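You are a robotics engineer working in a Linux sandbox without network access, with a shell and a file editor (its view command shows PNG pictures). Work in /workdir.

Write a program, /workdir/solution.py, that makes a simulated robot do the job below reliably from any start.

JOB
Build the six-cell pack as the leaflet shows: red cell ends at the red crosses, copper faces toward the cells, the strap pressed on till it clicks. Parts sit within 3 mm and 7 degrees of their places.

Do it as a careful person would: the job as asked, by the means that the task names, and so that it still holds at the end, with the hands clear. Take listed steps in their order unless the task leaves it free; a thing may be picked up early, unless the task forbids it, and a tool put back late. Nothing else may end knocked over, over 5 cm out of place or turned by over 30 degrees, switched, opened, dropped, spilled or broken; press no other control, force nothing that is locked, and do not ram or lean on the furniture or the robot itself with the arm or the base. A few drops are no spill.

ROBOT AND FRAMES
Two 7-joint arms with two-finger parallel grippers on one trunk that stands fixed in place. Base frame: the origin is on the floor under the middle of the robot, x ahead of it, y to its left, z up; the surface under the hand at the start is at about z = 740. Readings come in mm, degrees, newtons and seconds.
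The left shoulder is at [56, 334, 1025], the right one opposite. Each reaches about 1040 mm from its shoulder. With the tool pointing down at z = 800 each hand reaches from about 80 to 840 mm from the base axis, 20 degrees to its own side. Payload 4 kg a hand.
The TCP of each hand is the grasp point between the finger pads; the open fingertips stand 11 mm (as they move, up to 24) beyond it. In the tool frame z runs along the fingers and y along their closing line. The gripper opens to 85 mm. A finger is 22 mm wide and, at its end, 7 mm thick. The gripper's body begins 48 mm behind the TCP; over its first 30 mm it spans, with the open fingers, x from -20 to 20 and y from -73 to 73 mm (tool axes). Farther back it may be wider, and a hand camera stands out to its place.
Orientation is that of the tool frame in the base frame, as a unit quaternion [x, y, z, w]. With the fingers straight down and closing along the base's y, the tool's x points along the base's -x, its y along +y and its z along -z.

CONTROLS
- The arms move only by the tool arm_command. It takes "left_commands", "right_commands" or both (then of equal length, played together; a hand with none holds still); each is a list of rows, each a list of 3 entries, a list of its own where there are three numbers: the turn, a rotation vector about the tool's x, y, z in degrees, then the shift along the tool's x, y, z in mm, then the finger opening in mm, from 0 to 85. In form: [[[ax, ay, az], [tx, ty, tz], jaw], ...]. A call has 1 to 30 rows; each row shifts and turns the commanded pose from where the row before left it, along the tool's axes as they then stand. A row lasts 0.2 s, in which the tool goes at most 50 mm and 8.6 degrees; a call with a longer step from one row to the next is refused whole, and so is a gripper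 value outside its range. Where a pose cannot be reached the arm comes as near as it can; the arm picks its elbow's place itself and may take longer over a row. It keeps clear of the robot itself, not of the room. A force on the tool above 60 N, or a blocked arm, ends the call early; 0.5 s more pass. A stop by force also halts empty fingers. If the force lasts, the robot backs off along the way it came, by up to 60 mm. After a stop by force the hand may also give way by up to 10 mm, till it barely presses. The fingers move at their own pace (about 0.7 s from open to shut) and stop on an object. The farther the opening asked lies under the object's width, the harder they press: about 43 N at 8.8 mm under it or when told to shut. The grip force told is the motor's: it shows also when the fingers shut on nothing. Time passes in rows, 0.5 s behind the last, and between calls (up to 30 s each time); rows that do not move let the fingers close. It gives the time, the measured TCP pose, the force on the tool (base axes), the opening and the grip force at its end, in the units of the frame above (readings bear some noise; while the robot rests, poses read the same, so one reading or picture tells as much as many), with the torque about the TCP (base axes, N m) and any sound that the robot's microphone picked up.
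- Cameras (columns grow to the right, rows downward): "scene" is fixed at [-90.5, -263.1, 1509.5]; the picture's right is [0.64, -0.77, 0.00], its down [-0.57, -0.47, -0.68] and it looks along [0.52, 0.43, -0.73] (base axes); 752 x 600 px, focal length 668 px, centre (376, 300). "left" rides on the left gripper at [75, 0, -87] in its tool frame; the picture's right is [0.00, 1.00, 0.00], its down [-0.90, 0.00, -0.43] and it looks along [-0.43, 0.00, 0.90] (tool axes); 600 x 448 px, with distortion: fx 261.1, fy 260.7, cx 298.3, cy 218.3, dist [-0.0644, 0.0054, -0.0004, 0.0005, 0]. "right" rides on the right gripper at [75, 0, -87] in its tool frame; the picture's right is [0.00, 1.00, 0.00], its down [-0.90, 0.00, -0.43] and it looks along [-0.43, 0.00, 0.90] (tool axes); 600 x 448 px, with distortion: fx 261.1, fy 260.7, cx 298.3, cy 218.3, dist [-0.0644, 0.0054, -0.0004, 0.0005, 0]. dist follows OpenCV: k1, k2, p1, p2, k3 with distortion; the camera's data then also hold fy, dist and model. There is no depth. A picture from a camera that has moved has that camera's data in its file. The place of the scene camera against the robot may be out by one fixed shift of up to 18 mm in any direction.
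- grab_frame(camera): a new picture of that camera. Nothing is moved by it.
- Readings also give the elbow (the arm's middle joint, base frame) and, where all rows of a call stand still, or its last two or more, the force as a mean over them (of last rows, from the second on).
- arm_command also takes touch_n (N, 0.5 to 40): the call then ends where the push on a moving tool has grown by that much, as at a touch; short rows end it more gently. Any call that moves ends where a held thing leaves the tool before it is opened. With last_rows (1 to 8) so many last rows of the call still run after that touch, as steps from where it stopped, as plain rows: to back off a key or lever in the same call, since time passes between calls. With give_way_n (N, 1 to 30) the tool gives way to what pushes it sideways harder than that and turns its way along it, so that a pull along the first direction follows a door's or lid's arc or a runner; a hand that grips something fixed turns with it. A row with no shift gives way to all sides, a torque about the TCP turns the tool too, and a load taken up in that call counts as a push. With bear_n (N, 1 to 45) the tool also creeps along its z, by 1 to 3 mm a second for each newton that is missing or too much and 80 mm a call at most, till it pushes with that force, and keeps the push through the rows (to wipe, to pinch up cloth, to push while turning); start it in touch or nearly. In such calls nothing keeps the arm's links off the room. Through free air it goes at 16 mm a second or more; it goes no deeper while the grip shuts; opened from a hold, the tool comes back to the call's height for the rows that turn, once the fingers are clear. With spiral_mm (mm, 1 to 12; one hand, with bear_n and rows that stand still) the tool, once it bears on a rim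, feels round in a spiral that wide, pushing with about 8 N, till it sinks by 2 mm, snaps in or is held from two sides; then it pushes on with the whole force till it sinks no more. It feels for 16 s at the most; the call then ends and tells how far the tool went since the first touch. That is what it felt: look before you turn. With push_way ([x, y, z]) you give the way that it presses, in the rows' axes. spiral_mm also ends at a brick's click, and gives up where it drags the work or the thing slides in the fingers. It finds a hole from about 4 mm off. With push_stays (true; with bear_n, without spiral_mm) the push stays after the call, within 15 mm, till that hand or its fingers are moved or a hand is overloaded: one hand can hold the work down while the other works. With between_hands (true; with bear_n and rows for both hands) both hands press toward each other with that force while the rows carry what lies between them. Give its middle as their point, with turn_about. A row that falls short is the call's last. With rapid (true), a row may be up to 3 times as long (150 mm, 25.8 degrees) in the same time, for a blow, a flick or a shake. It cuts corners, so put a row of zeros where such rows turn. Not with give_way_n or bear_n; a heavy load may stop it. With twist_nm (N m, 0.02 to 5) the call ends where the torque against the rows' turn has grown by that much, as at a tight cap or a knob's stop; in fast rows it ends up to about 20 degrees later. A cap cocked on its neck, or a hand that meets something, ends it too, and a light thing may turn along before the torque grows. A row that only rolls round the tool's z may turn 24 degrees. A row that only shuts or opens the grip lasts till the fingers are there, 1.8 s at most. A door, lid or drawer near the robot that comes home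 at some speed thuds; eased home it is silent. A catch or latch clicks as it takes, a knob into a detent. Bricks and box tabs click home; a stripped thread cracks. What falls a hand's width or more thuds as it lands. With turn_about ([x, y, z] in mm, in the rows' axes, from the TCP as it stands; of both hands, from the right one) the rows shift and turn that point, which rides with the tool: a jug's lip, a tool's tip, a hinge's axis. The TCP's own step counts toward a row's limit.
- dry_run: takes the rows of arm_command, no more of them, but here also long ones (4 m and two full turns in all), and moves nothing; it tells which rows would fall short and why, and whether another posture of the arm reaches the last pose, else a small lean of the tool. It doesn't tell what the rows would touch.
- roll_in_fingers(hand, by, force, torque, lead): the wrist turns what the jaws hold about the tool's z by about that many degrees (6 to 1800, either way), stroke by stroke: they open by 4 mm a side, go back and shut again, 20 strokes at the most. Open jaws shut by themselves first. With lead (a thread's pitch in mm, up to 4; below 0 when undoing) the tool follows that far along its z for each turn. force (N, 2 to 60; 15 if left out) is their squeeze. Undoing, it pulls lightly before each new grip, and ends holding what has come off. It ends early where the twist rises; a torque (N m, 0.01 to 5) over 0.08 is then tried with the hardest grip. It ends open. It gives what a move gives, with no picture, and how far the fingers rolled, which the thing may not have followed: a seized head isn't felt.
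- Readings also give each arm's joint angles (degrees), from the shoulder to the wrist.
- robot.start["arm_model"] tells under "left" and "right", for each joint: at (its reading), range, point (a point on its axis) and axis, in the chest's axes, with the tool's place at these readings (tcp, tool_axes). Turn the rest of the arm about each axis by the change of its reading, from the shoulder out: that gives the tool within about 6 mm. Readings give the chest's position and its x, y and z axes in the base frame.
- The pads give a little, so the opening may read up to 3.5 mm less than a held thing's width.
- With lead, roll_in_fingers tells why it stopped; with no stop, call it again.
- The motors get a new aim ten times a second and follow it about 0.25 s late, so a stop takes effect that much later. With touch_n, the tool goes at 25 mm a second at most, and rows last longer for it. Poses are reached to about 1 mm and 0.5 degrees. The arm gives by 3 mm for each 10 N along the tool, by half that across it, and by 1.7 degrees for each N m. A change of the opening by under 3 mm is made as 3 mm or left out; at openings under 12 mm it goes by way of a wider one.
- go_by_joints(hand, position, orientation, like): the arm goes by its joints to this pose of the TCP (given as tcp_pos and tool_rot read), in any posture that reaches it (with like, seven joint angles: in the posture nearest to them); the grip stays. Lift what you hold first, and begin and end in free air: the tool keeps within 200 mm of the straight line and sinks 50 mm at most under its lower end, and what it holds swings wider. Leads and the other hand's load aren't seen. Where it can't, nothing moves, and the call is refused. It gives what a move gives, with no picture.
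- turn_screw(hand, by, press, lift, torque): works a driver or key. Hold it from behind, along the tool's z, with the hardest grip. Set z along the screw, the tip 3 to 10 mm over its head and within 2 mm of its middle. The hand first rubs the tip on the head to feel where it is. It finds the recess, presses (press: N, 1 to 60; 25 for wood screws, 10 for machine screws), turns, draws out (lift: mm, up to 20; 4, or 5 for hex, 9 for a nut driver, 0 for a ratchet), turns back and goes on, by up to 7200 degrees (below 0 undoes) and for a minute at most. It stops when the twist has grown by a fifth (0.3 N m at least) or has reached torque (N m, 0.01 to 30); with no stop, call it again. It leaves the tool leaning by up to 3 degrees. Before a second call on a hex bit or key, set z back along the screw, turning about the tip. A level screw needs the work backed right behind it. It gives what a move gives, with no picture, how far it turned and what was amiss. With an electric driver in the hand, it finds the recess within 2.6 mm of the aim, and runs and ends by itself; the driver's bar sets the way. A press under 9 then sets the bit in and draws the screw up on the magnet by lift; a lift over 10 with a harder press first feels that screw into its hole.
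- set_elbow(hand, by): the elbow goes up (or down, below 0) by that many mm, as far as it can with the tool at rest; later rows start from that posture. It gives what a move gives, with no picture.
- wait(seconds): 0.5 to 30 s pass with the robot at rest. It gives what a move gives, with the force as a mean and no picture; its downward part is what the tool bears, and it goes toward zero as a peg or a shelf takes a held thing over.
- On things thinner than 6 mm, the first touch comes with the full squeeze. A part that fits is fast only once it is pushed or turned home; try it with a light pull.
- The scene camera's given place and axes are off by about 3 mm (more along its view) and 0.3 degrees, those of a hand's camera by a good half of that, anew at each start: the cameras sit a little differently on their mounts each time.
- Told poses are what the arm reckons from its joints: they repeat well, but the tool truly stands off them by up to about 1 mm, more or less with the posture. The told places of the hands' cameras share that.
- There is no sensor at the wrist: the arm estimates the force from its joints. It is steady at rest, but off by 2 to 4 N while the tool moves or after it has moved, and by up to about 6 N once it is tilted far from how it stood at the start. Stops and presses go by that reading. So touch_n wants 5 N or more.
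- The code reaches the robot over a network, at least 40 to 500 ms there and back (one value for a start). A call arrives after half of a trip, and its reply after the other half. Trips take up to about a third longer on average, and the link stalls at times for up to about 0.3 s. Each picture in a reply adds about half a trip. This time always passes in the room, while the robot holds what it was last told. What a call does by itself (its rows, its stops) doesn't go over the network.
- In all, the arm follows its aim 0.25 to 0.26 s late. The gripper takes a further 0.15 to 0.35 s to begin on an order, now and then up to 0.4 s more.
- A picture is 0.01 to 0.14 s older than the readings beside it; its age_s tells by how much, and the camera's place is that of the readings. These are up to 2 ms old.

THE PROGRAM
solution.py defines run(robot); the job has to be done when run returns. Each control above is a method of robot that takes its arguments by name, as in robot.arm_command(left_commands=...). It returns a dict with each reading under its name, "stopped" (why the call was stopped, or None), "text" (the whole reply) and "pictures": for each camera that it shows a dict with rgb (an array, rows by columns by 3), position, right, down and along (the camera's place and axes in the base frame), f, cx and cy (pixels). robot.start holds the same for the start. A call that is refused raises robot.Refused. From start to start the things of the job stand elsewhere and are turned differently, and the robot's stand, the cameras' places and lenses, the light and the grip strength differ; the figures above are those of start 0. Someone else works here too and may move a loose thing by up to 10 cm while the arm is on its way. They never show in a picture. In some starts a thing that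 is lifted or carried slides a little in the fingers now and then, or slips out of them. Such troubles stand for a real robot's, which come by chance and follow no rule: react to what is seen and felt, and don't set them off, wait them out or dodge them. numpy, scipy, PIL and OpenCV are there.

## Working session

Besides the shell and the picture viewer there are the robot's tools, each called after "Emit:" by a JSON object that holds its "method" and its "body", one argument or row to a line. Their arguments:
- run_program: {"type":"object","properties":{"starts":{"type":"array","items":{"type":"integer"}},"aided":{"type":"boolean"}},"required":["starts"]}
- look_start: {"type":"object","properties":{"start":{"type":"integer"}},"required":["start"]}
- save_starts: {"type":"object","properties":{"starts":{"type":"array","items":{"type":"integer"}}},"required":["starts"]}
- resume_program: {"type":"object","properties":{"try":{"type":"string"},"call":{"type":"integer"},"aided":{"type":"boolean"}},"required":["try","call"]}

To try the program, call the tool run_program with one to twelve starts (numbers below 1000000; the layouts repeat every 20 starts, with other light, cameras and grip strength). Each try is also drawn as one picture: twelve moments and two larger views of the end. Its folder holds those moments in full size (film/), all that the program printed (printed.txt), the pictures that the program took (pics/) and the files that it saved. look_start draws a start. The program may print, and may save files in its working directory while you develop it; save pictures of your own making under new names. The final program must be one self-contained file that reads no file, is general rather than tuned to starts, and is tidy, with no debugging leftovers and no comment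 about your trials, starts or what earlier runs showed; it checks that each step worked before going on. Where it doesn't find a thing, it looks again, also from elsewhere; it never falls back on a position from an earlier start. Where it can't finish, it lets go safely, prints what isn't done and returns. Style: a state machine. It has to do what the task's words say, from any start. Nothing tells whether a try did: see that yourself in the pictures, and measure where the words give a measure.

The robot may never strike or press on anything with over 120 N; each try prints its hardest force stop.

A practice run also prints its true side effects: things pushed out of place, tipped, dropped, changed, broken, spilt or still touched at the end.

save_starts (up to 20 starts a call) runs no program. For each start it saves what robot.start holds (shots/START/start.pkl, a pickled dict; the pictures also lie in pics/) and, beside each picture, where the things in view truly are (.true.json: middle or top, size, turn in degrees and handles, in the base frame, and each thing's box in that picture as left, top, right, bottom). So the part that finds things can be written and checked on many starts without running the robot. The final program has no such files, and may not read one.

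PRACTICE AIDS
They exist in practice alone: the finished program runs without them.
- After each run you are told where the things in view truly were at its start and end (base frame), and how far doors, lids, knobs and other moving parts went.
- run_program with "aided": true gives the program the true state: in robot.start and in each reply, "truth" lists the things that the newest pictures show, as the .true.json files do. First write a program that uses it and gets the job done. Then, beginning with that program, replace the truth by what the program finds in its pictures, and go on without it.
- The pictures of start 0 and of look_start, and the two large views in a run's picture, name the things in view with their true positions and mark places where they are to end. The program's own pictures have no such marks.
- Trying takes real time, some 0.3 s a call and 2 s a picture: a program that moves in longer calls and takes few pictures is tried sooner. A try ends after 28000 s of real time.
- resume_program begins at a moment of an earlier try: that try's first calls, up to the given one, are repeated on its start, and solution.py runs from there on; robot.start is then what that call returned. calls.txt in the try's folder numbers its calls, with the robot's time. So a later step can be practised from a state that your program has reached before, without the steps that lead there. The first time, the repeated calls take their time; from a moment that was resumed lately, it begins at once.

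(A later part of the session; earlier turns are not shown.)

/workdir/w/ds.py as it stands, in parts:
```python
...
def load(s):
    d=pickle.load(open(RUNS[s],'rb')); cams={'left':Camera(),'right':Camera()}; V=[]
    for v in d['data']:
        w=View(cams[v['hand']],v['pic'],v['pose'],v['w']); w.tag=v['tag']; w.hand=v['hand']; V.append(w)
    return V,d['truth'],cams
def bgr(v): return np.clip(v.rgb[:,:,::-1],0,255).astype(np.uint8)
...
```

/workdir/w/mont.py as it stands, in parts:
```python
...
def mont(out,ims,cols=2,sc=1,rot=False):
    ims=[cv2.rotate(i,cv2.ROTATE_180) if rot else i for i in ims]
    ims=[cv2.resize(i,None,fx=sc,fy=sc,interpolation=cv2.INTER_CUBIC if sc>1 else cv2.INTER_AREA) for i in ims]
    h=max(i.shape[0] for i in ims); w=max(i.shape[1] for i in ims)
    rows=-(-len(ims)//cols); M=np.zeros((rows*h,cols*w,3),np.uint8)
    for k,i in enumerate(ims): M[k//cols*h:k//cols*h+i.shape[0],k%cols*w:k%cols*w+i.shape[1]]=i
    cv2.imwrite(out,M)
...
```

```bash
cd /workdir && cat src/c_view.py src/d_arm.py && cat w/ds.py w/collect.py w/cam.py w/mont.py && ls -la . w runs shots | head -120
```

```text
# ---------------------------------------------------------------- pictures

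def ramp(values, zero, one):
    return np.clip((values - zero) / (one - zero), 0.0, 1.0)


def pick(image, pixels):
    """Interpolated values of an image at an array of (column, row) places."""
    flat = pixels.reshape(-1, 2).astype(np.float32)
    padded = np.vstack([flat, np.zeros((-len(flat) % 512 or 512, 2), np.float32)]).reshape(-1, 512, 2)
    values = cv2.remap(image, padded, None, cv2.INTER_LINEAR).reshape(-1, *image.shape[2:])
    return values[:len(flat)].reshape(pixels.shape[:-1] + image.shape[2:])


class Camera:
    """What has been learnt about a hand's camera: its mounting error and its colour cast."""

    WOOD = np.array([1.0, 0.89, 0.70])

    def __init__(self):
        self.correction = np.eye(4)
        self.casts = []

    def balance(self, rgb):
        """The picture with the table's wood at its standard hue, and the wood's brightness in it."""
        top = rgb[:rgb.shape[0] // 2:3, ::3].reshape(-1, 3) + 0.5
        green, blue = top[:, 1] / top[:, 0], top[:, 2] / top[:, 0]
        wood = top[(np.abs(green - 0.89) < 0.09) & (np.abs(blue - 0.7) < 0.12) & (top[:, 0] > 50)]
        level = 160.0
        if len(wood) > 300:
            level = np.median(wood[:, 0])
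            unclipped = wood[wood[:, 0] < 245]
            if len(self.casts) < 8 and len(unclipped) > 300:
                self.casts.append(np.median(unclipped / unclipped[:, :1], axis=0))
        cast = np.median(self.casts, axis=0) if self.casts else self.WOOD
        return rgb * (self.WOOD / cast).astype(np.float32), level


class View:
    """An undistorted picture with its camera's place and soft masks of the parts' colours."""

    BORDER = 24

    def __init__(self, camera, picture, tool, width):
        self.camera, self.tool, self.width = camera, tool, width
        self.told = shift(*picture["position"])
        axes = np.array([picture["right"], picture["down"], picture["along"]], float).T
        self.told[:3, :3] = Rotation.from_matrix(axes).as_matrix()
        lens = np.array([[picture["f"], 0, picture["cx"]], [0, picture.get("fy", picture["f"]), picture["cy"]],
                         [0, 0, 1]], float)
        self.lens = lens + [[0, 0, self.BORDER], [0, 0, self.BORDER], [0, 0, 0]]
        rows, columns = picture["rgb"].shape[:2]
        self.size = (columns + 2 * self.BORDER, rows + 2 * self.BORDER)
        u, v = cv2.initUndistortRectifyMap(lens, np.array(picture.get("dist", np.zeros(5)), float), None,
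                                           self.lens, self.size, cv2.CV_32FC1)
        rgb, self.level = camera.balance(picture["rgb"].astype(np.float32))
        self.rgb = cv2.remap(rgb, u, v, cv2.INTER_CUBIC, borderMode=cv2.BORDER_REPLICATE)
        self.framed = (u > 1) & (v > 1) & (u < columns - 2) & (v < rows - 2)
        self.masks = {}
        self.mask_hand()

    @property
    def pose(self):
        return self.told @ self.camera.correction

    @property
    def eye(self):
        return self.pose[:3, 3]

    def project(self, points):
        local = carry(inverse(self.pose), points)
        return (local @ self.lens.T)[..., :2] / np.maximum(local[..., 2:], 5.0)

    def silhouette(self, solids, pose):
        image = np.zeros(self.size[::-1], np.uint8)
        for solid in solids:
            fill_hull(image, self.project(carry(pose, solid.corners)))
        return image

    def mask_hand(self):
        """Sets the mask of the pixels that show the room: inside the frame and not the hand."""
        hand = self.silhouette(finger_solids(self.width), self.tool)
        near = cv2.dilate(hand, np.ones((19, 19), np.uint8)) > 0
        hand = cv2.dilate(hand, np.ones((3, 3), np.uint8)) > 0
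        hand |= near & ndimage.binary_dilation(self.mask("black") > 0.5) & self.beside_hand(hand)
        self.clear = (self.framed & ~hand).astype(np.float32)

    def beside_hand(self, hand):
        """Pixels where the hand's true outline may reach: all but those at the fingertips."""
        tips = self.project(carry(self.tool, [(0, 0, fingertip(self.width) - 22.0)]))[0]
        return (np.arange(self.size[1]) > tips[1])[:, None] | (self.width > OPEN - 5)

    def mask(self, colour):
        if colour not in self.masks:
            self.masks[colour] = self.classify(colour).astype(np.float32)
        return self.masks[colour]

    def classify(self, colour):
        if colour == "cell":
            return np.maximum(self.mask("green"), self.mask("red"))
        if colour == "plain":
            return np.maximum(self.mask("wood"), self.mask("grey"))
        red, green, blue = cv2.split(np.maximum(cv2.GaussianBlur(self.rgb, (0, 0), 0.7), 0.0))
        value = np.maximum(np.maximum(red, green), blue) + 4.0
        bright = value / self.level
        warm, golden = (red - green) / value, (green - blue) / value
        if colour == "yellow":
            return ramp(golden, 0.30, 0.42) * ramp(warm, 0.40, 0.32) * ramp(warm, -0.02, 0.04)
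        if colour == "copper":
            return ramp(warm, 0.33, 0.41) * ramp(golden, 0.12, 0.19) * ramp(bright, 0.25, 0.4)
        if colour == "red":
            return ramp(warm - golden, 0.17, 0.33) * ramp(golden, 0.22, 0.14) * ramp(bright, 0.15, 0.25)
        if colour == "cross":
            return ramp(warm - golden, 0.03, 0.3)
        if colour == "green":
            return ramp(-warm, 0.08, 0.24) * ramp(golden, 0.0, 0.1)
        if colour == "blue":
            return ramp((blue - red) / value, 0.06, 0.26) * ramp(-golden, 0.0, 0.1) * ramp(bright, 0.15, 0.25)
        if colour == "black":
            return ramp(bright, 0.62, 0.36) * ramp(np.abs(warm) + np.abs(golden), 0.36, 0.24)
        if colour == "minus":
            return ramp(cv2.GaussianBlur(value, (0, 0), 5.0) / value, 1.0, 1.6)
        if colour == "grey":
            return ramp(np.abs(warm) + np.abs(golden), 0.22, 0.14) * ramp(bright, 0.38, 0.55)
        if colour == "board":
            return self.mask("wood") * ramp(warm, 0.16, 0.22)
        return (ramp(warm + golden, 0.13, 0.2) * ramp(warm, -0.02, 0.03) * ramp(warm, 0.42, 0.35)
                * ramp(golden, 0.05, 0.1) * ramp(golden, 0.38, 0.31) * ramp(bright, 0.25, 0.38))

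    def onto_plane(self, image, z, corner, cell, size):
        """The image laid on a level grid: row i, column j lies at corner + cell * (i, j)."""
        grid = np.array([[0, cell, corner[0]], [cell, 0, corner[1]], [0, 0, z], [0, 0, 1]], float)
        homography = self.lens @ (inverse(self.pose) @ grid)[:3]
        return cv2.warpPerspective(image, homography, size[::-1], flags=cv2.INTER_LINEAR | cv2.WARP_INVERSE_MAP)


def fill_hull(image, pixels):
    hull = cv2.convexHull(np.round(np.clip(pixels, -4000, 4000) * 16).astype(np.int32))
    cv2.fillConvexPoly(image, hull, 1, cv2.LINE_8, 4)


# ---------------------------------------------------------------- arms

class Trouble(Exception):
    """A step did not work; the state machine looks again and goes on from what it sees."""


class PartLost(Trouble):
    """The held part has left the fingers."""


class Arm:
    """One arm: where it can go with its elbow up, and straight moves of its tool."""

    ROW_MM, ROW_DEGREES, ROWS_PER_CALL = 45.0, 8.0, 30
    ROLL_LIMIT = 170.0

    def __init__(self, robot, readings, name):
        self.robot, self.readings, self.name = robot, readings, name
        model = robot.start["arm_model"][name]
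        joints = np.array(model["point"], float)
        self.shoulder = robot.start["chest position"] + joints[1] @ np.array(robot.start["chest axes"])
        self.upper = np.linalg.norm(joints[3] - joints[1])
        self.fore = np.linalg.norm(joints[5] - joints[3])
        self.hand = np.linalg.norm(model["tcp"] - joints[5])
        self.mirror = np.sign(model["axis"][0][2])
        self.side = np.sign(self.shoulder[1])
        self.jaw = OPEN
        self.camera = Camera()

    def reading(self, name):
        return self.readings[f"{self.name}_{name}"]

    @property
    def pose(self):
        pose = shift(*self.reading("tcp_pos"))
        pose[:3, :3] = Rotation.from_quat(self.reading("tool_rot")).as_matrix()
        return pose

    @property
    def width(self):
        return self.reading("gripper_width")

    def posture(self, pose):
        """(elbow place, wrist roll) for a tool pose, or None where it is not well in reach."""
        axis = pose[:3, 2]
        wrist = pose[:3, 3] - self.hand * axis
        span = wrist - self.shoulder
        reach, level = np.linalg.norm(span), math.hypot(span[0], span[1])
        if not 262.0 < reach < self.upper + self.fore - 14.0 or level < 190.0 or span[0] < 60.0:
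            return None
        rise = math.atan2(span[2], level) + math.acos(
            (self.upper ** 2 + reach ** 2 - self.fore ** 2) / (2 * self.upper * reach))
        outward = np.array([span[0] / level, span[1] / level, 0.0])
        elbow = self.shoulder + self.upper * (math.cos(rise) * outward + [0, 0, math.sin(rise)])
        forearm = unit(wrist - elbow)
        hinge = unit(np.cross(forearm, axis))
        swivel = angle_between(hinge, [-outward[1], outward[0], 0.0])
        if not 22.0 < angle_between(forearm, axis) < 110.0 or swivel > 115.0:
            return None
        return elbow, math.degrees(math.atan2(-hinge @ pose[:3, 0], -hinge @ pose[:3, 1]))

    def reaches(self, pose):
        posture = self.posture(pose)
        return posture is not None and abs(posture[1]) < self.ROLL_LIMIT

    def line(self, start, goal, turns=0, step=ROW_MM):
        """Poses on the straight way to goal, with so many more whole turns about the vertical."""
        change = goal[:3, :3] @ start[:3, :3].T
        yaw = math.degrees(math.atan2(change[1, 0] - change[0, 1], change[0, 0] + change[1, 1])) + 360 * turns
        lean = rotation_vector(inverse(start) @ turn(z=-yaw) @ goal)
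        way = goal[:3, 3] - start[:3, 3]
        count = max(1, math.ceil(np.linalg.norm(way) / step),
                    math.ceil((abs(yaw) + np.linalg.norm(lean)) / self.ROW_DEGREES))
        poses = []
        for share in np.arange(1, count + 1) / count:
            pose = turn(z=share * yaw) @ start @ turn(*(share * lean))
            pose[:3, 3] = start[:3, 3] + share * way
            poses.append(pose)
        return poses

    def can_follow(self, start, poses, roll=None):
        """Whether the arm stays in reach and its wrist ends unwound; roll is the wrist's at start."""
        first = self.posture(start)
        if roll is None:
            if first is None:
                return False
            roll = first[1]
        limit = max(self.ROLL_LIMIT + 4.0, abs(roll + wrap(first[1] - roll)) + 6.0 if first else 0.0)
        for pose in poses:
            posture = self.posture(pose)
            if posture is None:
                return False
            roll += wrap(posture[1] - roll)
            if abs(roll) > limit:
                return False
        return abs(roll) < self.ROLL_LIMIT + 4.0

    @property
    def roll(self):
        return -self.mirror * self.reading("joint angles")[6]

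    def note(self, reply):
        self.readings.update(reply)
        return reply["stopped"]

    def send(self, rows, **options):
        stopped = self.note(self.robot.arm_command(**{f"{self.name}_commands": rows}, **options))
        if stopped and self.jaw == 0 and self.width < 3.0:
            raise PartLost(stopped)
        return stopped

    def follow(self, poses, rest=0, **options):
        """Runs through the poses, then stands for some rows; gives the reason of a stop, if any."""
        rows, last = [], self.pose
        for pose in poses:
            step = inverse(last) @ pose
            rows.append([rotation_vector(step).tolist(), step[:3, 3].tolist(), self.jaw])
            last = pose
        rows += [[[0, 0, 0], [0, 0, 0], self.jaw]] * rest
        for first in range(0, len(rows), self.ROWS_PER_CALL):
            stopped = self.send(rows[first:first + self.ROWS_PER_CALL], **options)
            if stopped:
                return stopped
        return None

    def move(self, goal, step=ROW_MM, rest=1, **options):
        return self.follow(self.line(self.pose, goal, step=step), rest, **options)

    def set_jaw(self, width):
        self.jaw = float(width)
        self.follow([], rest=1)

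    def raise_elbow(self):
        posture = self.posture(self.pose)
        if posture is not None and np.linalg.norm(posture[0] - self.reading("elbow")) > 130.0:
            lack = posture[0][2] - self.reading("elbow")[2]
            try:
                self.note(self.robot.set_elbow(hand=self.name, by=float(max(lack, 20.0))))
            except self.robot.Refused:
                pass

    def look(self):
        """A picture from the hand's camera, with the arm at rest."""
        self.note(self.robot.wait(seconds=0.5))
        picture = self.robot.grab_frame(camera=self.name)["pictures"][self.name]
        return View(self.camera, picture, self.pose, self.width)


import pickle,glob,numpy as np,cv2
from S import *
from mont import mont
RUNS={int(f.split('start')[1].split('/')[0]):f for f in sorted(glob.glob('/workdir/runs/00[78]*/data.pkl'))}
def load(s):
    d=pickle.load(open(RUNS[s],'rb')); cams={'left':Camera(),'right':Camera()}; V=[]
    for v in d['data']:
        w=View(cams[v['hand']],v['pic'],v['pose'],v['w']); w.tag=v['tag']; w.hand=v['hand']; V.append(w)
    return V,d['truth'],cams
def bgr(v): return np.clip(v.rgb[:,:,::-1],0,255).astype(np.uint8)
COL={'wood':(150,190,210),'board':(60,90,130),'grey':(220,220,220),'yellow':(0,230,255),'copper':(0,120,255),'red':(0,0,220),'green':(0,170,0),'blue':(255,80,0),'black':(0,0,0)}
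def classes(v):
    im=np.full(v.rgb.shape,(255,0,255),np.float32)
    for c,k in COL.items():
        m=(v.mask(c)>.5)[...,None]; im=im*(1-m)+m*np.array(k)
    im[v.clear<.5]=im[v.clear<.5]*.4+(100,60,0)
    return im.astype(np.uint8)
import pickle
OPEN=85.
class Camera: pass
def View(cam,pic,pose,w): return dict(pic=pic,pose=pose,w=w)
def run(robot):
    rd=dict(robot.start); arms={n:Arm(robot,rd,n) for n in ('left','right')}
    truth={}; data=[]
    def learn(r):
        for t in r.get('truth',[]): truth[(t['name'],tuple(t['centre']))]=t
    learn(rd)
    def go(a,goal):
        for v,k in itertools.product((0,1,2),(0,1,-1)):
            z=max(a.pose[2,3],goal[2,3])
            s=a.pose; s1=at_height(s,z); g1=at_height(goal,z)
            if v==1: s1=s; g1=goal
            if v==2: s1=shift(-80,a.side*80,40)@s; g1=shift(-80,a.side*80,40)@goal
            path=a.line(s,s1)+a.line(s1,g1,k)+a.line(g1,goal)
            if a.can_follow(s,path,a.roll):
                st=a.follow(path,1)
                err=np.linalg.norm(a.pose[:3,3]-goal[:3,3])
                if st or err>3: print('!!',st,err,a.reading('joint angles'))
                e0=np.array(a.reading('elbow')); a.raise_elbow()
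                if 0: print('elbow',e0,a.reading('elbow'),a.reading('joint angles'))
                return True
        print('no path',a.name,goal[:3,3],a.roll,a.posture(a.pose),a.posture(goal)); return False
    def see(a,goal,tag):
        if go(a,goal):
            v=a.look(); v.update(tag=tag,hand=a.name,q=a.reading('joint angles'),roll=(a.roll,a.posture(a.pose))); data.append(v)
            learn(robot.wait(seconds=.5))
    def park(a): go(a,fingers_down(330,a.side*520,1060,-a.side*0))
    park(arms['left'])
    done=set()
    for n in ('right','left'):
        a=arms[n]; s=a.side
        for x,y in ((530,320),(530,130),(530,-40),(340,-40),(340,130),(350,320)):
            see(a,fingers_down(x,s*y,980,s*(20 if y>200 else 0)),'survey')
        cells=np.array([t['centre'] for t in truth.values() if t['name']=='green cell'])
        cr=[t for t in truth.values() if t['name']=='cell cradle']
        c=cr[0]['centre'] if cr else cells.mean(0)+[80,0,0]
        C=shift(c[0],c[1],740)
        for x,y,z,yaw,lean in ((25,-45,95,0,0),(25,45,95,0,0),(-15,0,85,0,25),(0,30,100,90,0),(0,-30,100,-90,0),(0,0,100,s*90,25)):
            g=C@shift(x,y,z)@turn(z=yaw)@turn(y=-lean)@fingers_down(0,0,0)
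            if a.reaches(g): see(a,g,'calib')
        for k,t in list(truth.items()):
            if t['name'] in('cell link','red terminal','black terminal','cell strap') and k not in done and (s*t['centre'][1]>0 or n=='left'):
                done.add(k); x,y,_=t['centre']
                for dx,dy in ((-20,-90),(30,90)) if x<600 else ((-60,-50),(-40,50)):
                    for yaw in (0,s*30,s*60):
                        g=shift(x,y,885)@turn(z=yaw)@fingers_down(dx,dy,0)
                        if a.reaches(g): see(a,g,k); break
        park(a)
    pickle.dump(dict(data=data,truth=list(truth.values())),open('data.pkl','wb'))
import numpy as np,cv2,pickle,glob
from mont import mont
def ld(f):
    r=pickle.load(open(f,'rb')); p=list(r['pictures'].values())[0]; p['state']=r.get('state'); return p
def proj(p,X):
    X=np.atleast_2d(X).astype(float)-p['position']
    x,y,z=X@p['right'],X@p['down'],X@p['along']; x=x/z;y=y/z
    k1,k2,p1,p2,k3=p.get('dist',[0]*5); r2=x*x+y*y; k=1+k1*r2+k2*r2*r2
    return np.c_[p['f']*(x*k+2*p1*x*y+p2*(r2+2*x*x))+p['cx'],p.get('fy',p['f'])*(y*k+p1*(r2+2*y*y)+2*p2*x*y)+p['cy']]
def crop(p,X,r,sc):
    u=proj(p,X)[0]; M=np.array([[-sc,0,sc*(u[0]+r)],[0,-sc,sc*(u[1]+r)]])
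    return cv2.warpAffine(p['rgb'][:,:,::-1].copy(),M,(int(2*r*sc),int(2*r*sc)),flags=cv2.INTER_CUBIC),M
import sys,cv2,numpy as np,pickle
def load(f):
    if f.endswith('.pkl'):
        r=pickle.load(open(f,'rb')); p=list(r['pictures'].values())[0] if 'pictures' in r else r; return p['rgb'][:,:,::-1].copy()
    return cv2.imread(f)
def mont(out,ims,cols=2,sc=1,rot=False):
    ims=[cv2.rotate(i,cv2.ROTATE_180) if rot else i for i in ims]
    ims=[cv2.resize(i,None,fx=sc,fy=sc,interpolation=cv2.INTER_CUBIC if sc>1 else cv2.INTER_AREA) for i in ims]
    h=max(i.shape[0] for i in ims); w=max(i.shape[1] for i in ims)
    rows=-(-len(ims)//cols); M=np.zeros((rows*h,cols*w,3),np.uint8)
    for k,i in enumerate(ims): M[k//cols*h:k//cols*h+i.shape[0],k%cols*w:k%cols*w+i.shape[1]]=i
    cv2.imwrite(out,M)
if __name__=='__main__':
    out,cols,sc,rot=sys.argv[1],int(sys.argv[2]),float(sys.argv[3]),int(sys.argv[4])
    mont(out,[load(f) for f in sys.argv[5:]],cols,sc,rot)
.:
total 68
drwxr-xr-x  8 agent agent  4096 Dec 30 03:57 .
drwxr-xr-x 22 root  root   4096 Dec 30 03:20 ..
-rw-r--r--  1 agent agent   111 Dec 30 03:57 build.sh
drwxr-xr-x  2 agent agent  4096 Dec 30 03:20 pics
drwxr-xr-x 17 agent agent  4096 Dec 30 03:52 runs
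drwxr-xr-x 22 agent agent  4096 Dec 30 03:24 shots
-rw-r--r--  1 agent agent 24687 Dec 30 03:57 solution.py
drwxr-xr-x  2 agent agent  4096 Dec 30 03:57 src
drwxr-xr-x  3 agent agent  4096 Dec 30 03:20 start0
drwxr-xr-x  2 agent agent  4096 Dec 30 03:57 w

runs:
total 68
drwxr-xr-x 17 agent agent 4096 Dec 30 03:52 .
drwxr-xr-x  8 agent agent 4096 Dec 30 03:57 ..
drwxr-xr-x  3 agent agent 4096 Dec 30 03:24 002_start1
drwxr-xr-x  4 agent agent 4096 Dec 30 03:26 003_start0
drwxr-xr-x  4 agent agent 4096 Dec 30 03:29 004_start0
drwxr-xr-x  4 agent agent 4096 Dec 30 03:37 005_start0
drwxr-xr-x  4 agent agent 4096 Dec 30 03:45 006_start0
drwxr-xr-x  4 agent agent 4096 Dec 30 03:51 007_start12
drwxr-xr-x  4 agent agent 4096 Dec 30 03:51 007_start8
drwxr-xr-x  4 agent agent 4096 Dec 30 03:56 008_start13
drwxr-xr-x  4 agent agent 4096 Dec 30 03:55 008_start17
drwxr-xr-x  4 agent agent 4096 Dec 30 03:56 008_start18
drwxr-xr-x  4 agent agent 4096 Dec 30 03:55 008_start2
drwxr-xr-x  4 agent agent 4096 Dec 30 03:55 008_start5
drwxr-xr-x  4 agent agent 4096 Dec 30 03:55 008_start6
drwxr-xr-x  4 agent agent 4096 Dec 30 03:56 008_start7
drwxr-xr-x  4 agent agent 4096 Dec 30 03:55 008_start8

shots:
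total 88
drwxr-xr-x 22 agent agent 4096 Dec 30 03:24 .
drwxr-xr-x  8 agent agent 4096 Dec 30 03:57 ..
drwxr-xr-x  3 agent agent 4096 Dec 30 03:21 0
drwxr-xr-x  3 agent agent 4096 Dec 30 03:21 1
drwxr-xr-x  3 agent agent 4096 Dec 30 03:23 10
drwxr-xr-x  3 agent agent 4096 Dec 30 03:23 11
drwxr-xr-x  3 agent agent 4096 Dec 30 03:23 12
drwxr-xr-x  3 agent agent 4096 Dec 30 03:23 13
drwxr-xr-x  3 agent agent 4096 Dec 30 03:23 14
drwxr-xr-x  3 agent agent 4096 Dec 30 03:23 15
drwxr-xr-x  3 agent agent 4096 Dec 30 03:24 16
drwxr-xr-x  3 agent agent 4096 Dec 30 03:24 17
drwxr-xr-x  3 agent agent 4096 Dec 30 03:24 18
drwxr-xr-x  3 agent agent 4096 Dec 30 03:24 19
drwxr-xr-x  3 agent agent 4096 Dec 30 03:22 2
drwxr-xr-x  3 agent agent 4096 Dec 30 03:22 3
drwxr-xr-x  3 agent agent 4096 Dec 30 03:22 4
drwxr-xr-x  3 agent agent 4096 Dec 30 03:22 5
drwxr-xr-x  3 agent agent 4096 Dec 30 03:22 6
drwxr-xr-x  3 agent agent 4096 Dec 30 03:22 7
drwxr-xr-x  3 agent agent 4096 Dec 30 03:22 8
drwxr-xr-x  3 agent agent 4096 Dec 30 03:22 9

w:
total 18864
drwxr-xr-x 2 agent agent    4096 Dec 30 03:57 .
drwxr-xr-x 8 agent agent    4096 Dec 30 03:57 ..
-rw-r--r-- 1 agent agent   24687 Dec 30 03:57 S.py
-rw-r--r-- 1 agent agent     176 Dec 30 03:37 cal0.npy
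-rw-r--r-- 1 agent agent    1794 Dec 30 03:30 calib0.py
-rw-r--r-- 1 agent agent     687 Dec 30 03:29 cam.py
-rw-r--r-- 1 agent agent    2812 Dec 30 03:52 collect.py
-rw-r--r-- 1 agent agent     919 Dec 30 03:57 ds.py
-rw-r--r-- 1 agent agent    2487 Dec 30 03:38 lib0.py
-rw-r--r-- 1 agent agent 1676492 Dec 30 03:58 m.png
-rw-r--r-- 1 agent agent 2469502 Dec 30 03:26 m2.png
-rw-r--r-- 1 agent agent     871 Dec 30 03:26 mont.py
-rw-r--r-- 1 agent agent    1187 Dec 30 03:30 o1.py
-rw-r--r-- 1 agent agent 2968882 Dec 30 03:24 scenes0.png
-rw-r--r-- 1 agent agent 3135664 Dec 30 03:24 scenes1.png
-rw-r--r-- 1 agent agent 2944529 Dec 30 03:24 scenes2.png
-rw-r--r-- 1 agent agent 2965993 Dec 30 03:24 scenes3.png
-rw-r--r-- 1 agent agent 3075519 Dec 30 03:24 scenes4.png
```

View /workdir/start0/pics/000_scene.png

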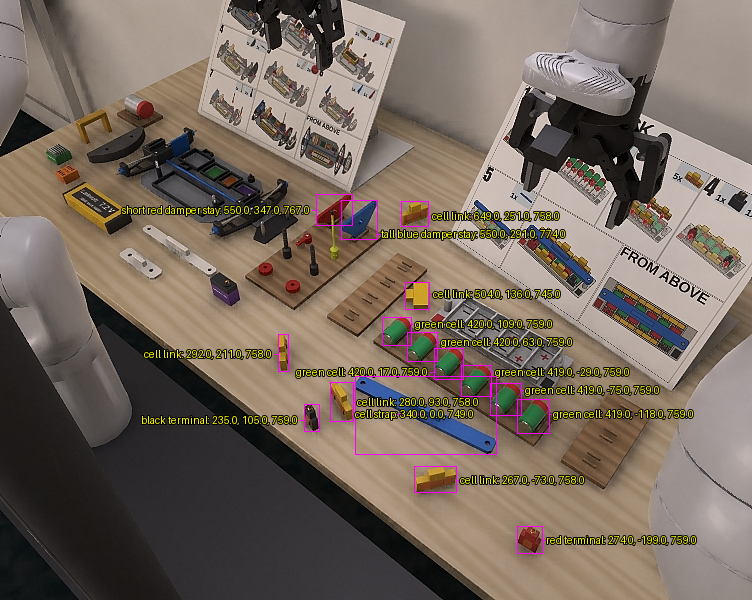

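```bash
cd /workdir/w && python -c "
from ds import *
V,T,C=load(6)
print([ (v.hand,v.tag) for v in V])
for t in T: print(t['name'],t['centre'],{k:v for k,v in t.items() if k not in('name','centre','box')})
mont('m.png',[bgr(v) for v in V[:12]],3,1,True)
" 2>&1 | cut -c1-220 | head -70
```

```text
[('right', 'survey'), ('right', 'survey'), ('right', 'survey'), ('right', 'survey'), ('right', 'survey'), ('right', 'survey'), ('right', 'calib'), ('right', 'calib'), ('right', 'calib'), ('right', 'calib'), ('right', ('c
green cell [529.0, 151.0, 759.0] {'size': [23.0, 43.0, 23.0], 'yaw': -91.0, 'tilt': 10, 'foot_top_z': [746.0, 773.0]}
green cell [528.0, 105.0, 759.0] {'size': [23.0, 43.0, 23.0], 'yaw': -91.0, 'tilt': 10, 'foot_top_z': [746.0, 773.0]}
green cell [528.0, 59.0, 759.0] {'size': [23.0, 43.0, 23.0], 'yaw': -91.0, 'tilt': 10, 'foot_top_z': [746.0, 773.0]}
green cell [527.0, 13.0, 759.0] {'size': [23.0, 43.0, 23.0], 'yaw': -91.0, 'tilt': 10, 'foot_top_z': [746.0, 773.0]}
green cell [527.0, -33.0, 759.0] {'size': [23.0, 43.0, 23.0], 'yaw': -91.0, 'tilt': 10, 'foot_top_z': [746.0, 773.0]}
green cell [526.0, -76.0, 759.0] {'size': [23.0, 43.0, 23.0], 'yaw': -91.0, 'tilt': 10, 'foot_top_z': [746.0, 773.0]}
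cell link [446.0, 182.0, 758.0] {'size': [50.0, 11.0, 36.0], 'yaw': 119.0, 'tilt': 0, 'foot_top_z': [740.0, 776.0]}
cell link [401.0, 68.0, 758.0] {'size': [50.0, 11.0, 36.0], 'yaw': 72.0, 'tilt': 0, 'foot_top_z': [740.0, 776.0]}
cell link [358.0, 198.0, 758.0] {'size': [50.0, 11.0, 36.0], 'yaw': -73.0, 'tilt': 0, 'foot_top_z': [740.0, 776.0]}
cell link [588.0, 213.0, 747.0] {'size': [50.0, 11.0, 36.0], 'yaw': 129.0, 'tilt': 99, 'foot_top_z': [736.0, 758.0]}
cell link [391.0, -45.0, 758.0] {'size': [50.0, 11.0, 36.0], 'yaw': 66.0, 'tilt': 0, 'foot_top_z': [740.0, 776.0]}
red terminal [669.0, -226.0, 759.0] {'size': [23.0, 11.0, 38.0], 'yaw': -126.0, 'tilt': 0, 'foot_top_z': [740.0, 778.0]}
black terminal [656.0, -197.0, 745.0] {'size': [23.0, 11.0, 38.0], 'yaw': -57.0, 'tilt': 96, 'foot_top_z': [737.0, 753.0]}
cell strap [460.0, 31.0, 749.0] {'size': [204.0, 22.0, 19.0], 'yaw': -96.0, 'tilt': 0, 'foot_top_z': [740.0, 759.0]}
body post [538.0, 339.0, 778.0] {'size': [14.0, 14.0, 60.0], 'yaw': -90.0, 'tilt': 0, 'foot_top_z': [748.0, 808.0]}
aerial tube [586.0, 339.0, 797.0] {'size': [13.0, 13.0, 98.0], 'yaw': -90.0, 'tilt': 0, 'foot_top_z': [748.0, 846.0]}
reflector [528.0, -352.0, 746.0] {'size': [30.0, 30.0, 13.0], 'yaw': -90.0, 'tilt': 0, 'foot_top_z': [740.0, 753.0]}
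reflector [528.0, -280.0, 746.0] {'size': [30.0, 30.0, 13.0], 'yaw': -90.0, 'tilt': 0, 'foot_top_z': [740.0, 753.0]}
terminal board [547.0, -187.0, 746.0] {'size': [60.0, 136.0, 12.0], 'yaw': -94.0, 'tilt': 0, 'foot_top_z': [740.0, 752.0]}
cell board [528.0, 37.0, 746.0] {'size': [268.0, 56.0, 12.0], 'yaw': -91.0, 'tilt': 0, 'foot_top_z': [740.0, 752.0]}
cell cradle [612.0, 40.0, 759.0] {'size': [204.0, 74.0, 38.0], 'yaw': -90.0, 'tilt': 0, 'foot_top_z': [740.0, 778.0]}
buffer brace [378.0, 575.0, 748.0] {'size': [24.0, 90.0, 16.0], 'yaw': 0.0, 'tilt': 0, 'foot_top_z': [740.0, 756.0]}
reflector [458.0, -285.0, 746.0] {'size': [30.0, 30.0, 13.0], 'yaw': -90.0, 'tilt': 0, 'foot_top_z': [740.0, 753.0]}
reflector [458.0, -357.0, 746.0] {'size': [30.0, 30.0, 13.0], 'yaw': -90.0, 'tilt': 0, 'foot_top_z': [740.0, 753.0]}
white lamp lens [458.0, -501.0, 746.0] {'size': [35.0, 35.0, 11.0], 'yaw': -90.0, 'tilt': 0, 'foot_top_z': [740.0, 751.0]}
steering servo [418.0, 413.0, 762.0] {'size': [40.0, 20.0, 44.0], 'yaw': -90.0, 'tilt': 0, 'foot_top_z': [740.0, 783.0]}
strap thumb nut [490.0, 339.0, 754.0] {'size': [22.0, 21.0, 12.0], 'yaw': -90.0, 'tilt': 0, 'foot_top_z': [748.0, 760.0]}
```

View /workdir/w/m.png

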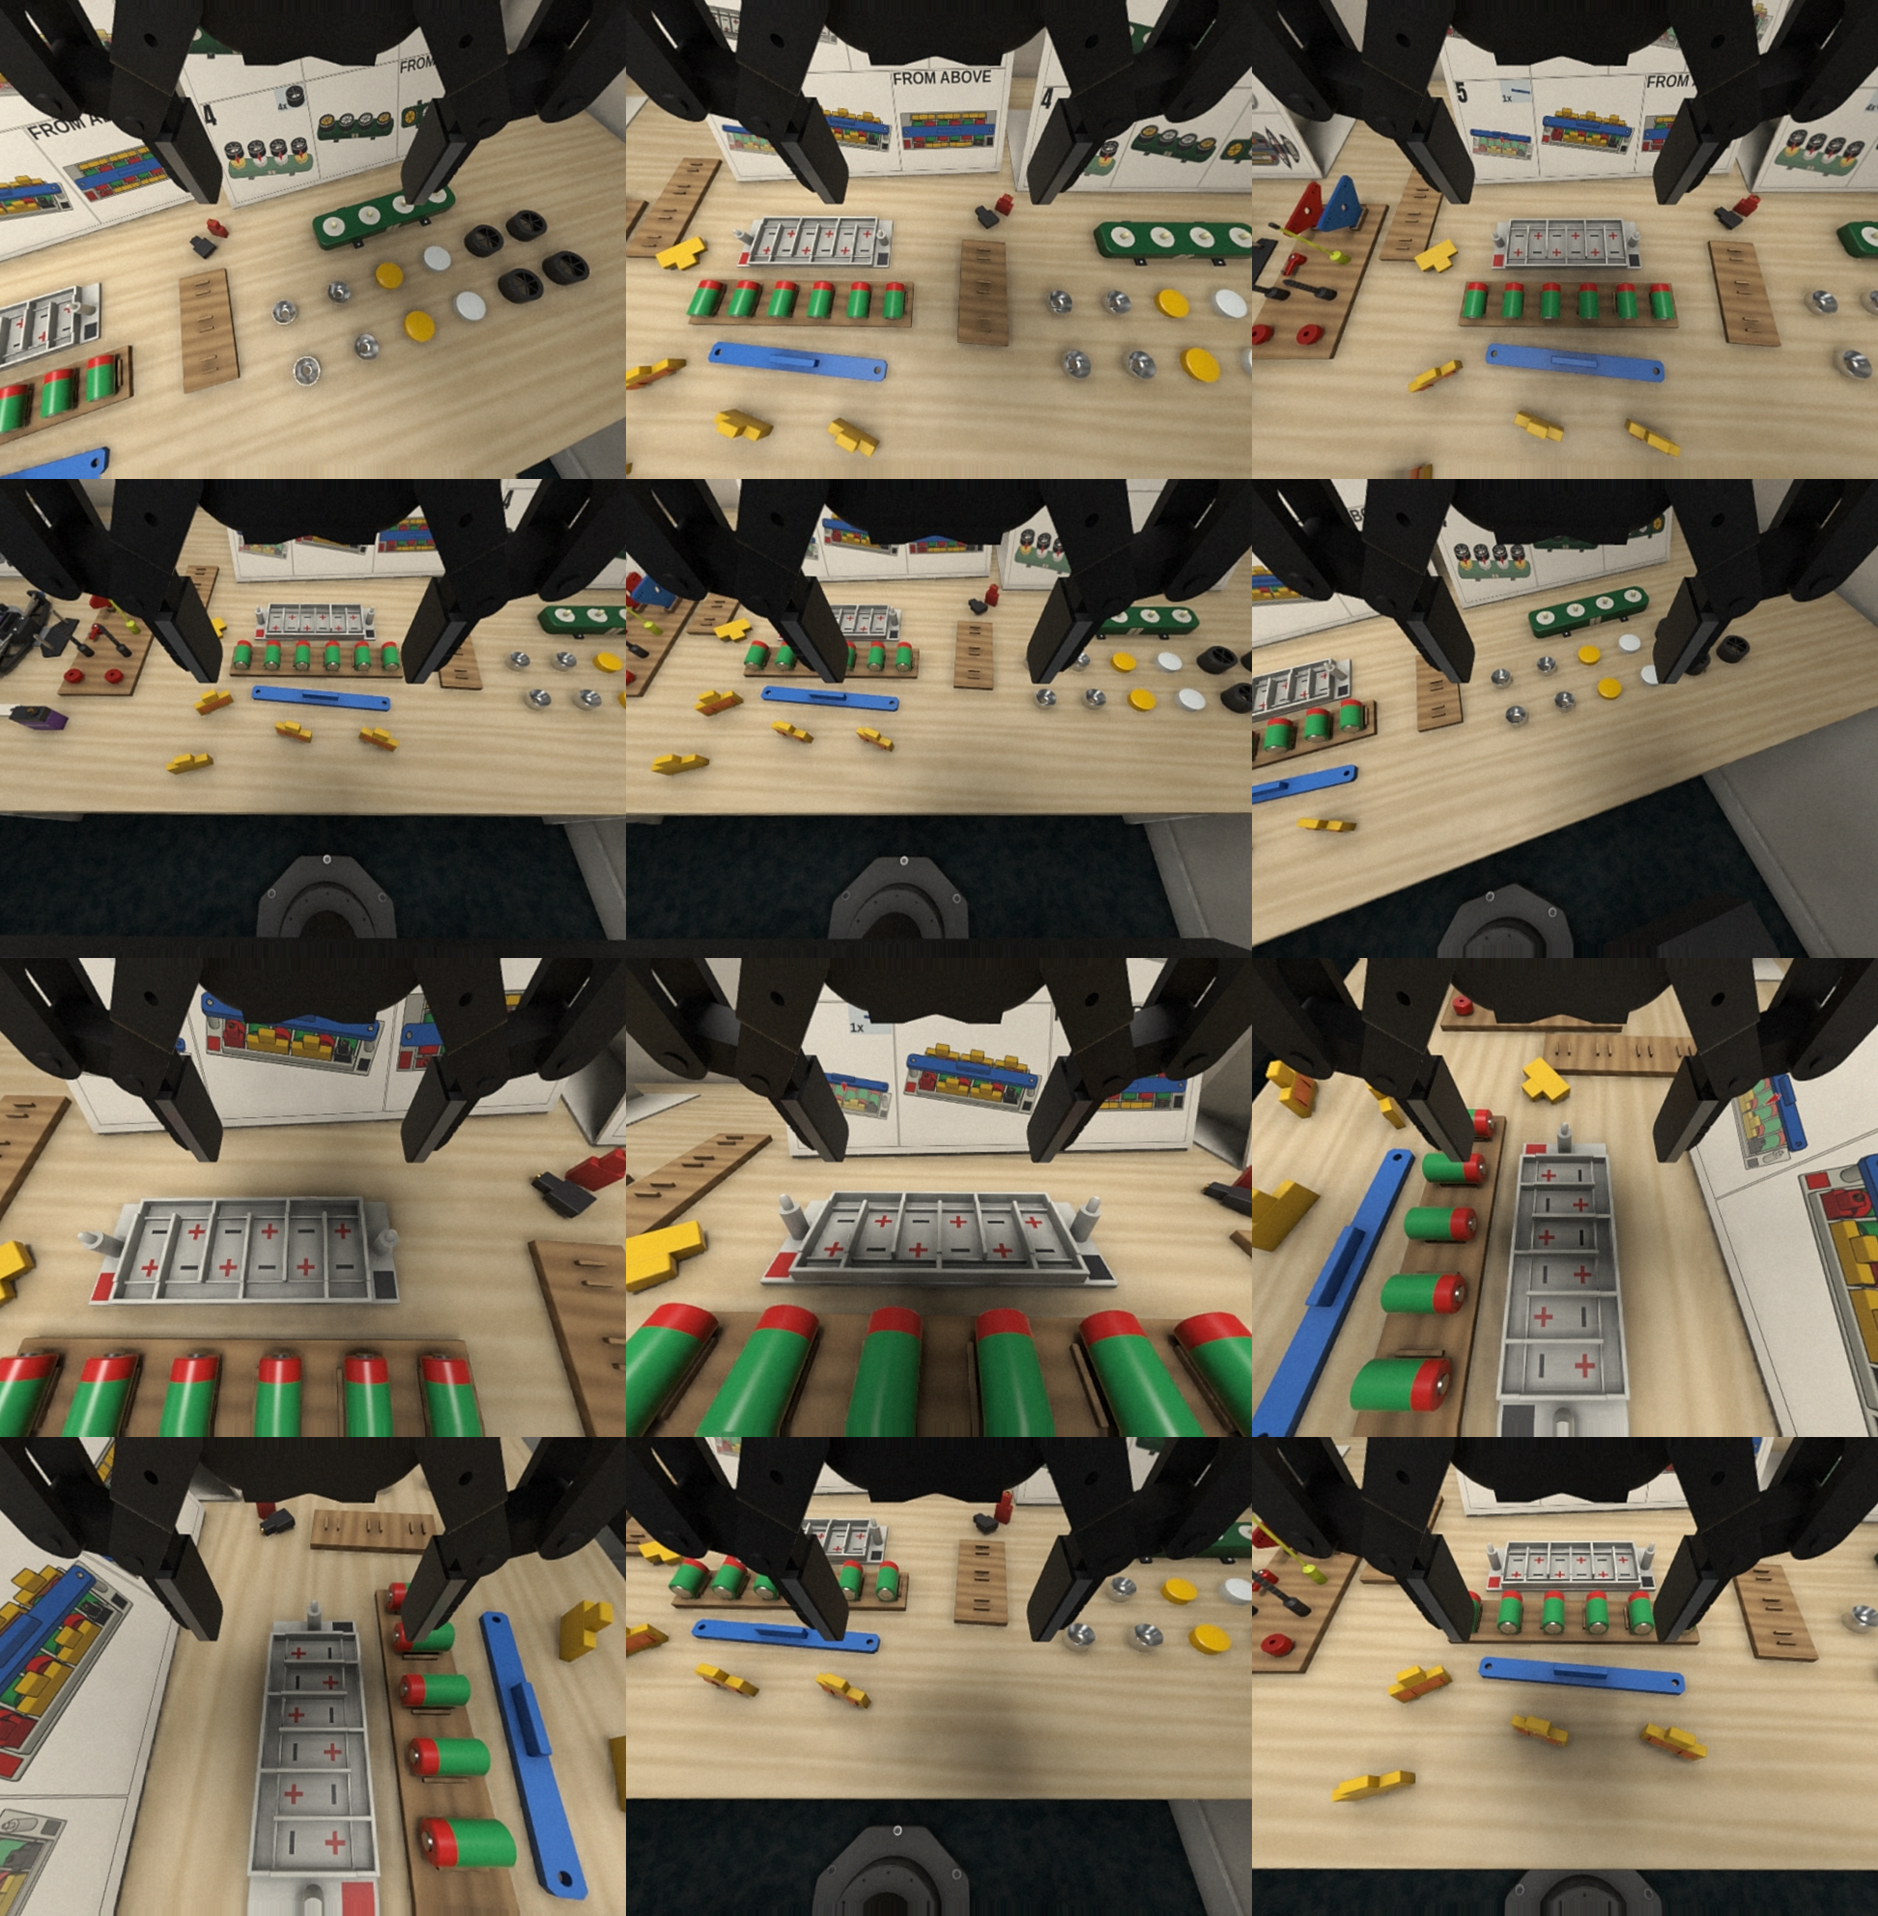

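```bash
cd /workdir && cat > w/lay.py <<'E'
import json,glob
def layout(s):
    T={}
    for f in glob.glob(f'/workdir/shots/{s}/pics/*.true.json'):
        d=json.load(open(f)); d=d if isinstance(d,list) else d.get('things',d)
        for t in d: T[(t['name'],tuple(t['centre']))]=t
    return list(T.values())
if __name__=='__main__':
  for s in range(20):
    T=layout(s); o=[]
    for t in sorted(T,key=lambda t:t['name']):
        n={'cell link':'L','red terminal':'R','black terminal':'B','cell cradle':'CR','cell strap':'S'}.get(t['name'])
        if n: o.append('%s(%d,%d,%d y%d%s)'%(n,*t['centre'],t['yaw'],' T%d'%t['tilt'] if t['tilt'] else ''))
    print(s,' '.join(o))
E
python w/lay.py
```

```text
0 B(235,105,759 y70) L(292,211,758 y-134) L(504,136,745 y37 T95) L(280,93,758 y68) L(649,251,758 y158) L(267,-73,758 y144) S(340,0,749 y-81) R(274,-199,759 y94)
1 B(584,-102,759 y-20) L(334,221,758 y-66) L(295,148,758 y-148) L(508,214,766 y47) L(495,158,766 y171) L(341,-231,758 y-50) S(325,-10,749 y-90) R(505,-242,759 y4)
2 B(251,-6,759 y-38) CR(512,-10,759 y-90) L(293,175,758 y-9) L(479,135,758 y-175) L(369,209,758 y-82) L(569,123,745 y-145 T96) L(488,-277,758 y-33) S(326,-22,749 y94) R(575,-38,759 y31)
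3 B(351,-18,759 y65) L(377,121,766 y-78) L(469,43,758 y-178) L(483,91,766 y-92) L(590,77,745 y-101 T96) L(601,-203,758 y117) S(290,-117,749 y90) R(305,49,759 y-157)
4 B(282,-137,759 y175) L(327,264,766 y-144) L(424,272,766 y176) L(488,167,758 y175) L(555,244,758 y-20) L(519,-239,758 y165) S(290,30,749 y-102) R(374,-236,759 y45)
5 B(675,73,759 y90) L(359,218,758 y-71) L(461,276,762 y175 T11) L(660,226,758 y175) L(431,175,758 y115) L(528,-109,766 y147) S(381,28,749 y78) R(653,-79,759 y-33)
6 B(656,-197,745 y-57 T96) L(446,182,758 y119) L(401,68,758 y72) L(358,198,758 y-73) L(588,213,747 y129 T99) L(391,-45,758 y66) S(460,31,749 y-96) R(669,-226,759 y-126)
7 B(462,-231,759 y171) L(454,181,750 y-2 T76) L(377,118,758 y-5) L(505,272,763 y-102 T13) L(412,251,766 y-122) L(592,-223,745 y-173 T96) S(333,-92,749 y83) R(603,-277,759 y-142)
8 B(356,-104,759 y142) L(441,291,749 y-138 T98) L(363,244,758 y149) L(312,124,758 y160) L(503,150,758 y93) L(607,-138,758 y-81) S(370,36,749 y-89) R(319,53,759 y154)
9 B(564,-219,759 y110) L(286,139,758 y109) L(435,207,766 y96) L(263,64,758 y-22) L(672,257,758 y77) L(310,-231,758 y46) S(325,-10,749 y-90) R(373,-190,759 y15)
10 B(561,-193,759 y115) L(297,-197,758 y179) L(313,-60,758 y-106) L(453,156,766 y-169) L(572,176,747 y-54 T99) L(326,-237,758 y-31) S(368,-35,749 y-89) R(489,-327,759 y109)
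11 B(278,23,759 y49) CR(512,-60,759 y-90) L(377,110,764 y-24 T15) L(439,151,766 y9) L(323,140,758 y-64) L(661,202,758 y91) L(544,-352,758 y-107) S(308,-132,749 y-96) R(305,-302,759 y-8)
12 B(304,-156,759 y116) L(371,158,758 y-177) L(518,80,758 y14) L(447,194,750 y-152 T76) L(631,128,758 y93) L(318,-276,758 y173) S(355,6,749 y85) R(501,14,759 y100)
13 B(264,-168,759 y95) L(465,134,758 y152) L(327,192,758 y68) L(623,235,758 y166) L(543,128,747 y132 T98) L(329,-243,758 y-122) S(263,5,749 y-97) R(537,-296,759 y-148)
14 B(452,-165,767 y27) L(304,60,758 y21) L(458,219,758 y-115) L(654,265,766 y71) L(508,205,758 y-91) L(322,-151,758 y169) S(383,62,749 y-98) R(377,-130,759 y-45)
15 B(489,-196,759 y-23) L(332,-115,758 y-17) L(476,66,758 y174) L(249,-46,758 y-76) L(540,191,758 y-173) L(572,-328,758 y105) S(269,-198,749 y-86) R(334,-172,759 y15)
16 B(320,34,759 y-74) L(583,281,758 y178) L(496,284,747 y-42 T99) L(300,142,758 y110) L(392,196,758 y71) L(372,-183,758 y171) S(390,-21,749 y-90) R(584,-202,759 y59)
17 B(639,-101,759 y-3) L(311,-42,758 y86) L(295,113,758 y114) L(379,71,758 y165) L(635,75,758 y73) L(651,-311,746 y-79 T90) S(379,-100,749 y-89) R(516,77,759 y-98)
18 B(482,-273,759 y-14) CR(512,-10,759 y-90) L(372,232,758 y179) L(495,130,758 y-117) L(349,196,745 y66 T96) L(558,144,764 y82 T15) L(532,-317,758 y-160) S(279,86,749 y-62) R(238,-50,759 y-170)
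19 B(310,-110,759 y88) L(317,68,758 y-107) L(406,148,746 y-57 T90) L(360,218,758 y177) L(532,76,758 y-35) L(361,-310,758 y-77) S(379,-46,749 y96) R(673,-303,759 y-159)
```

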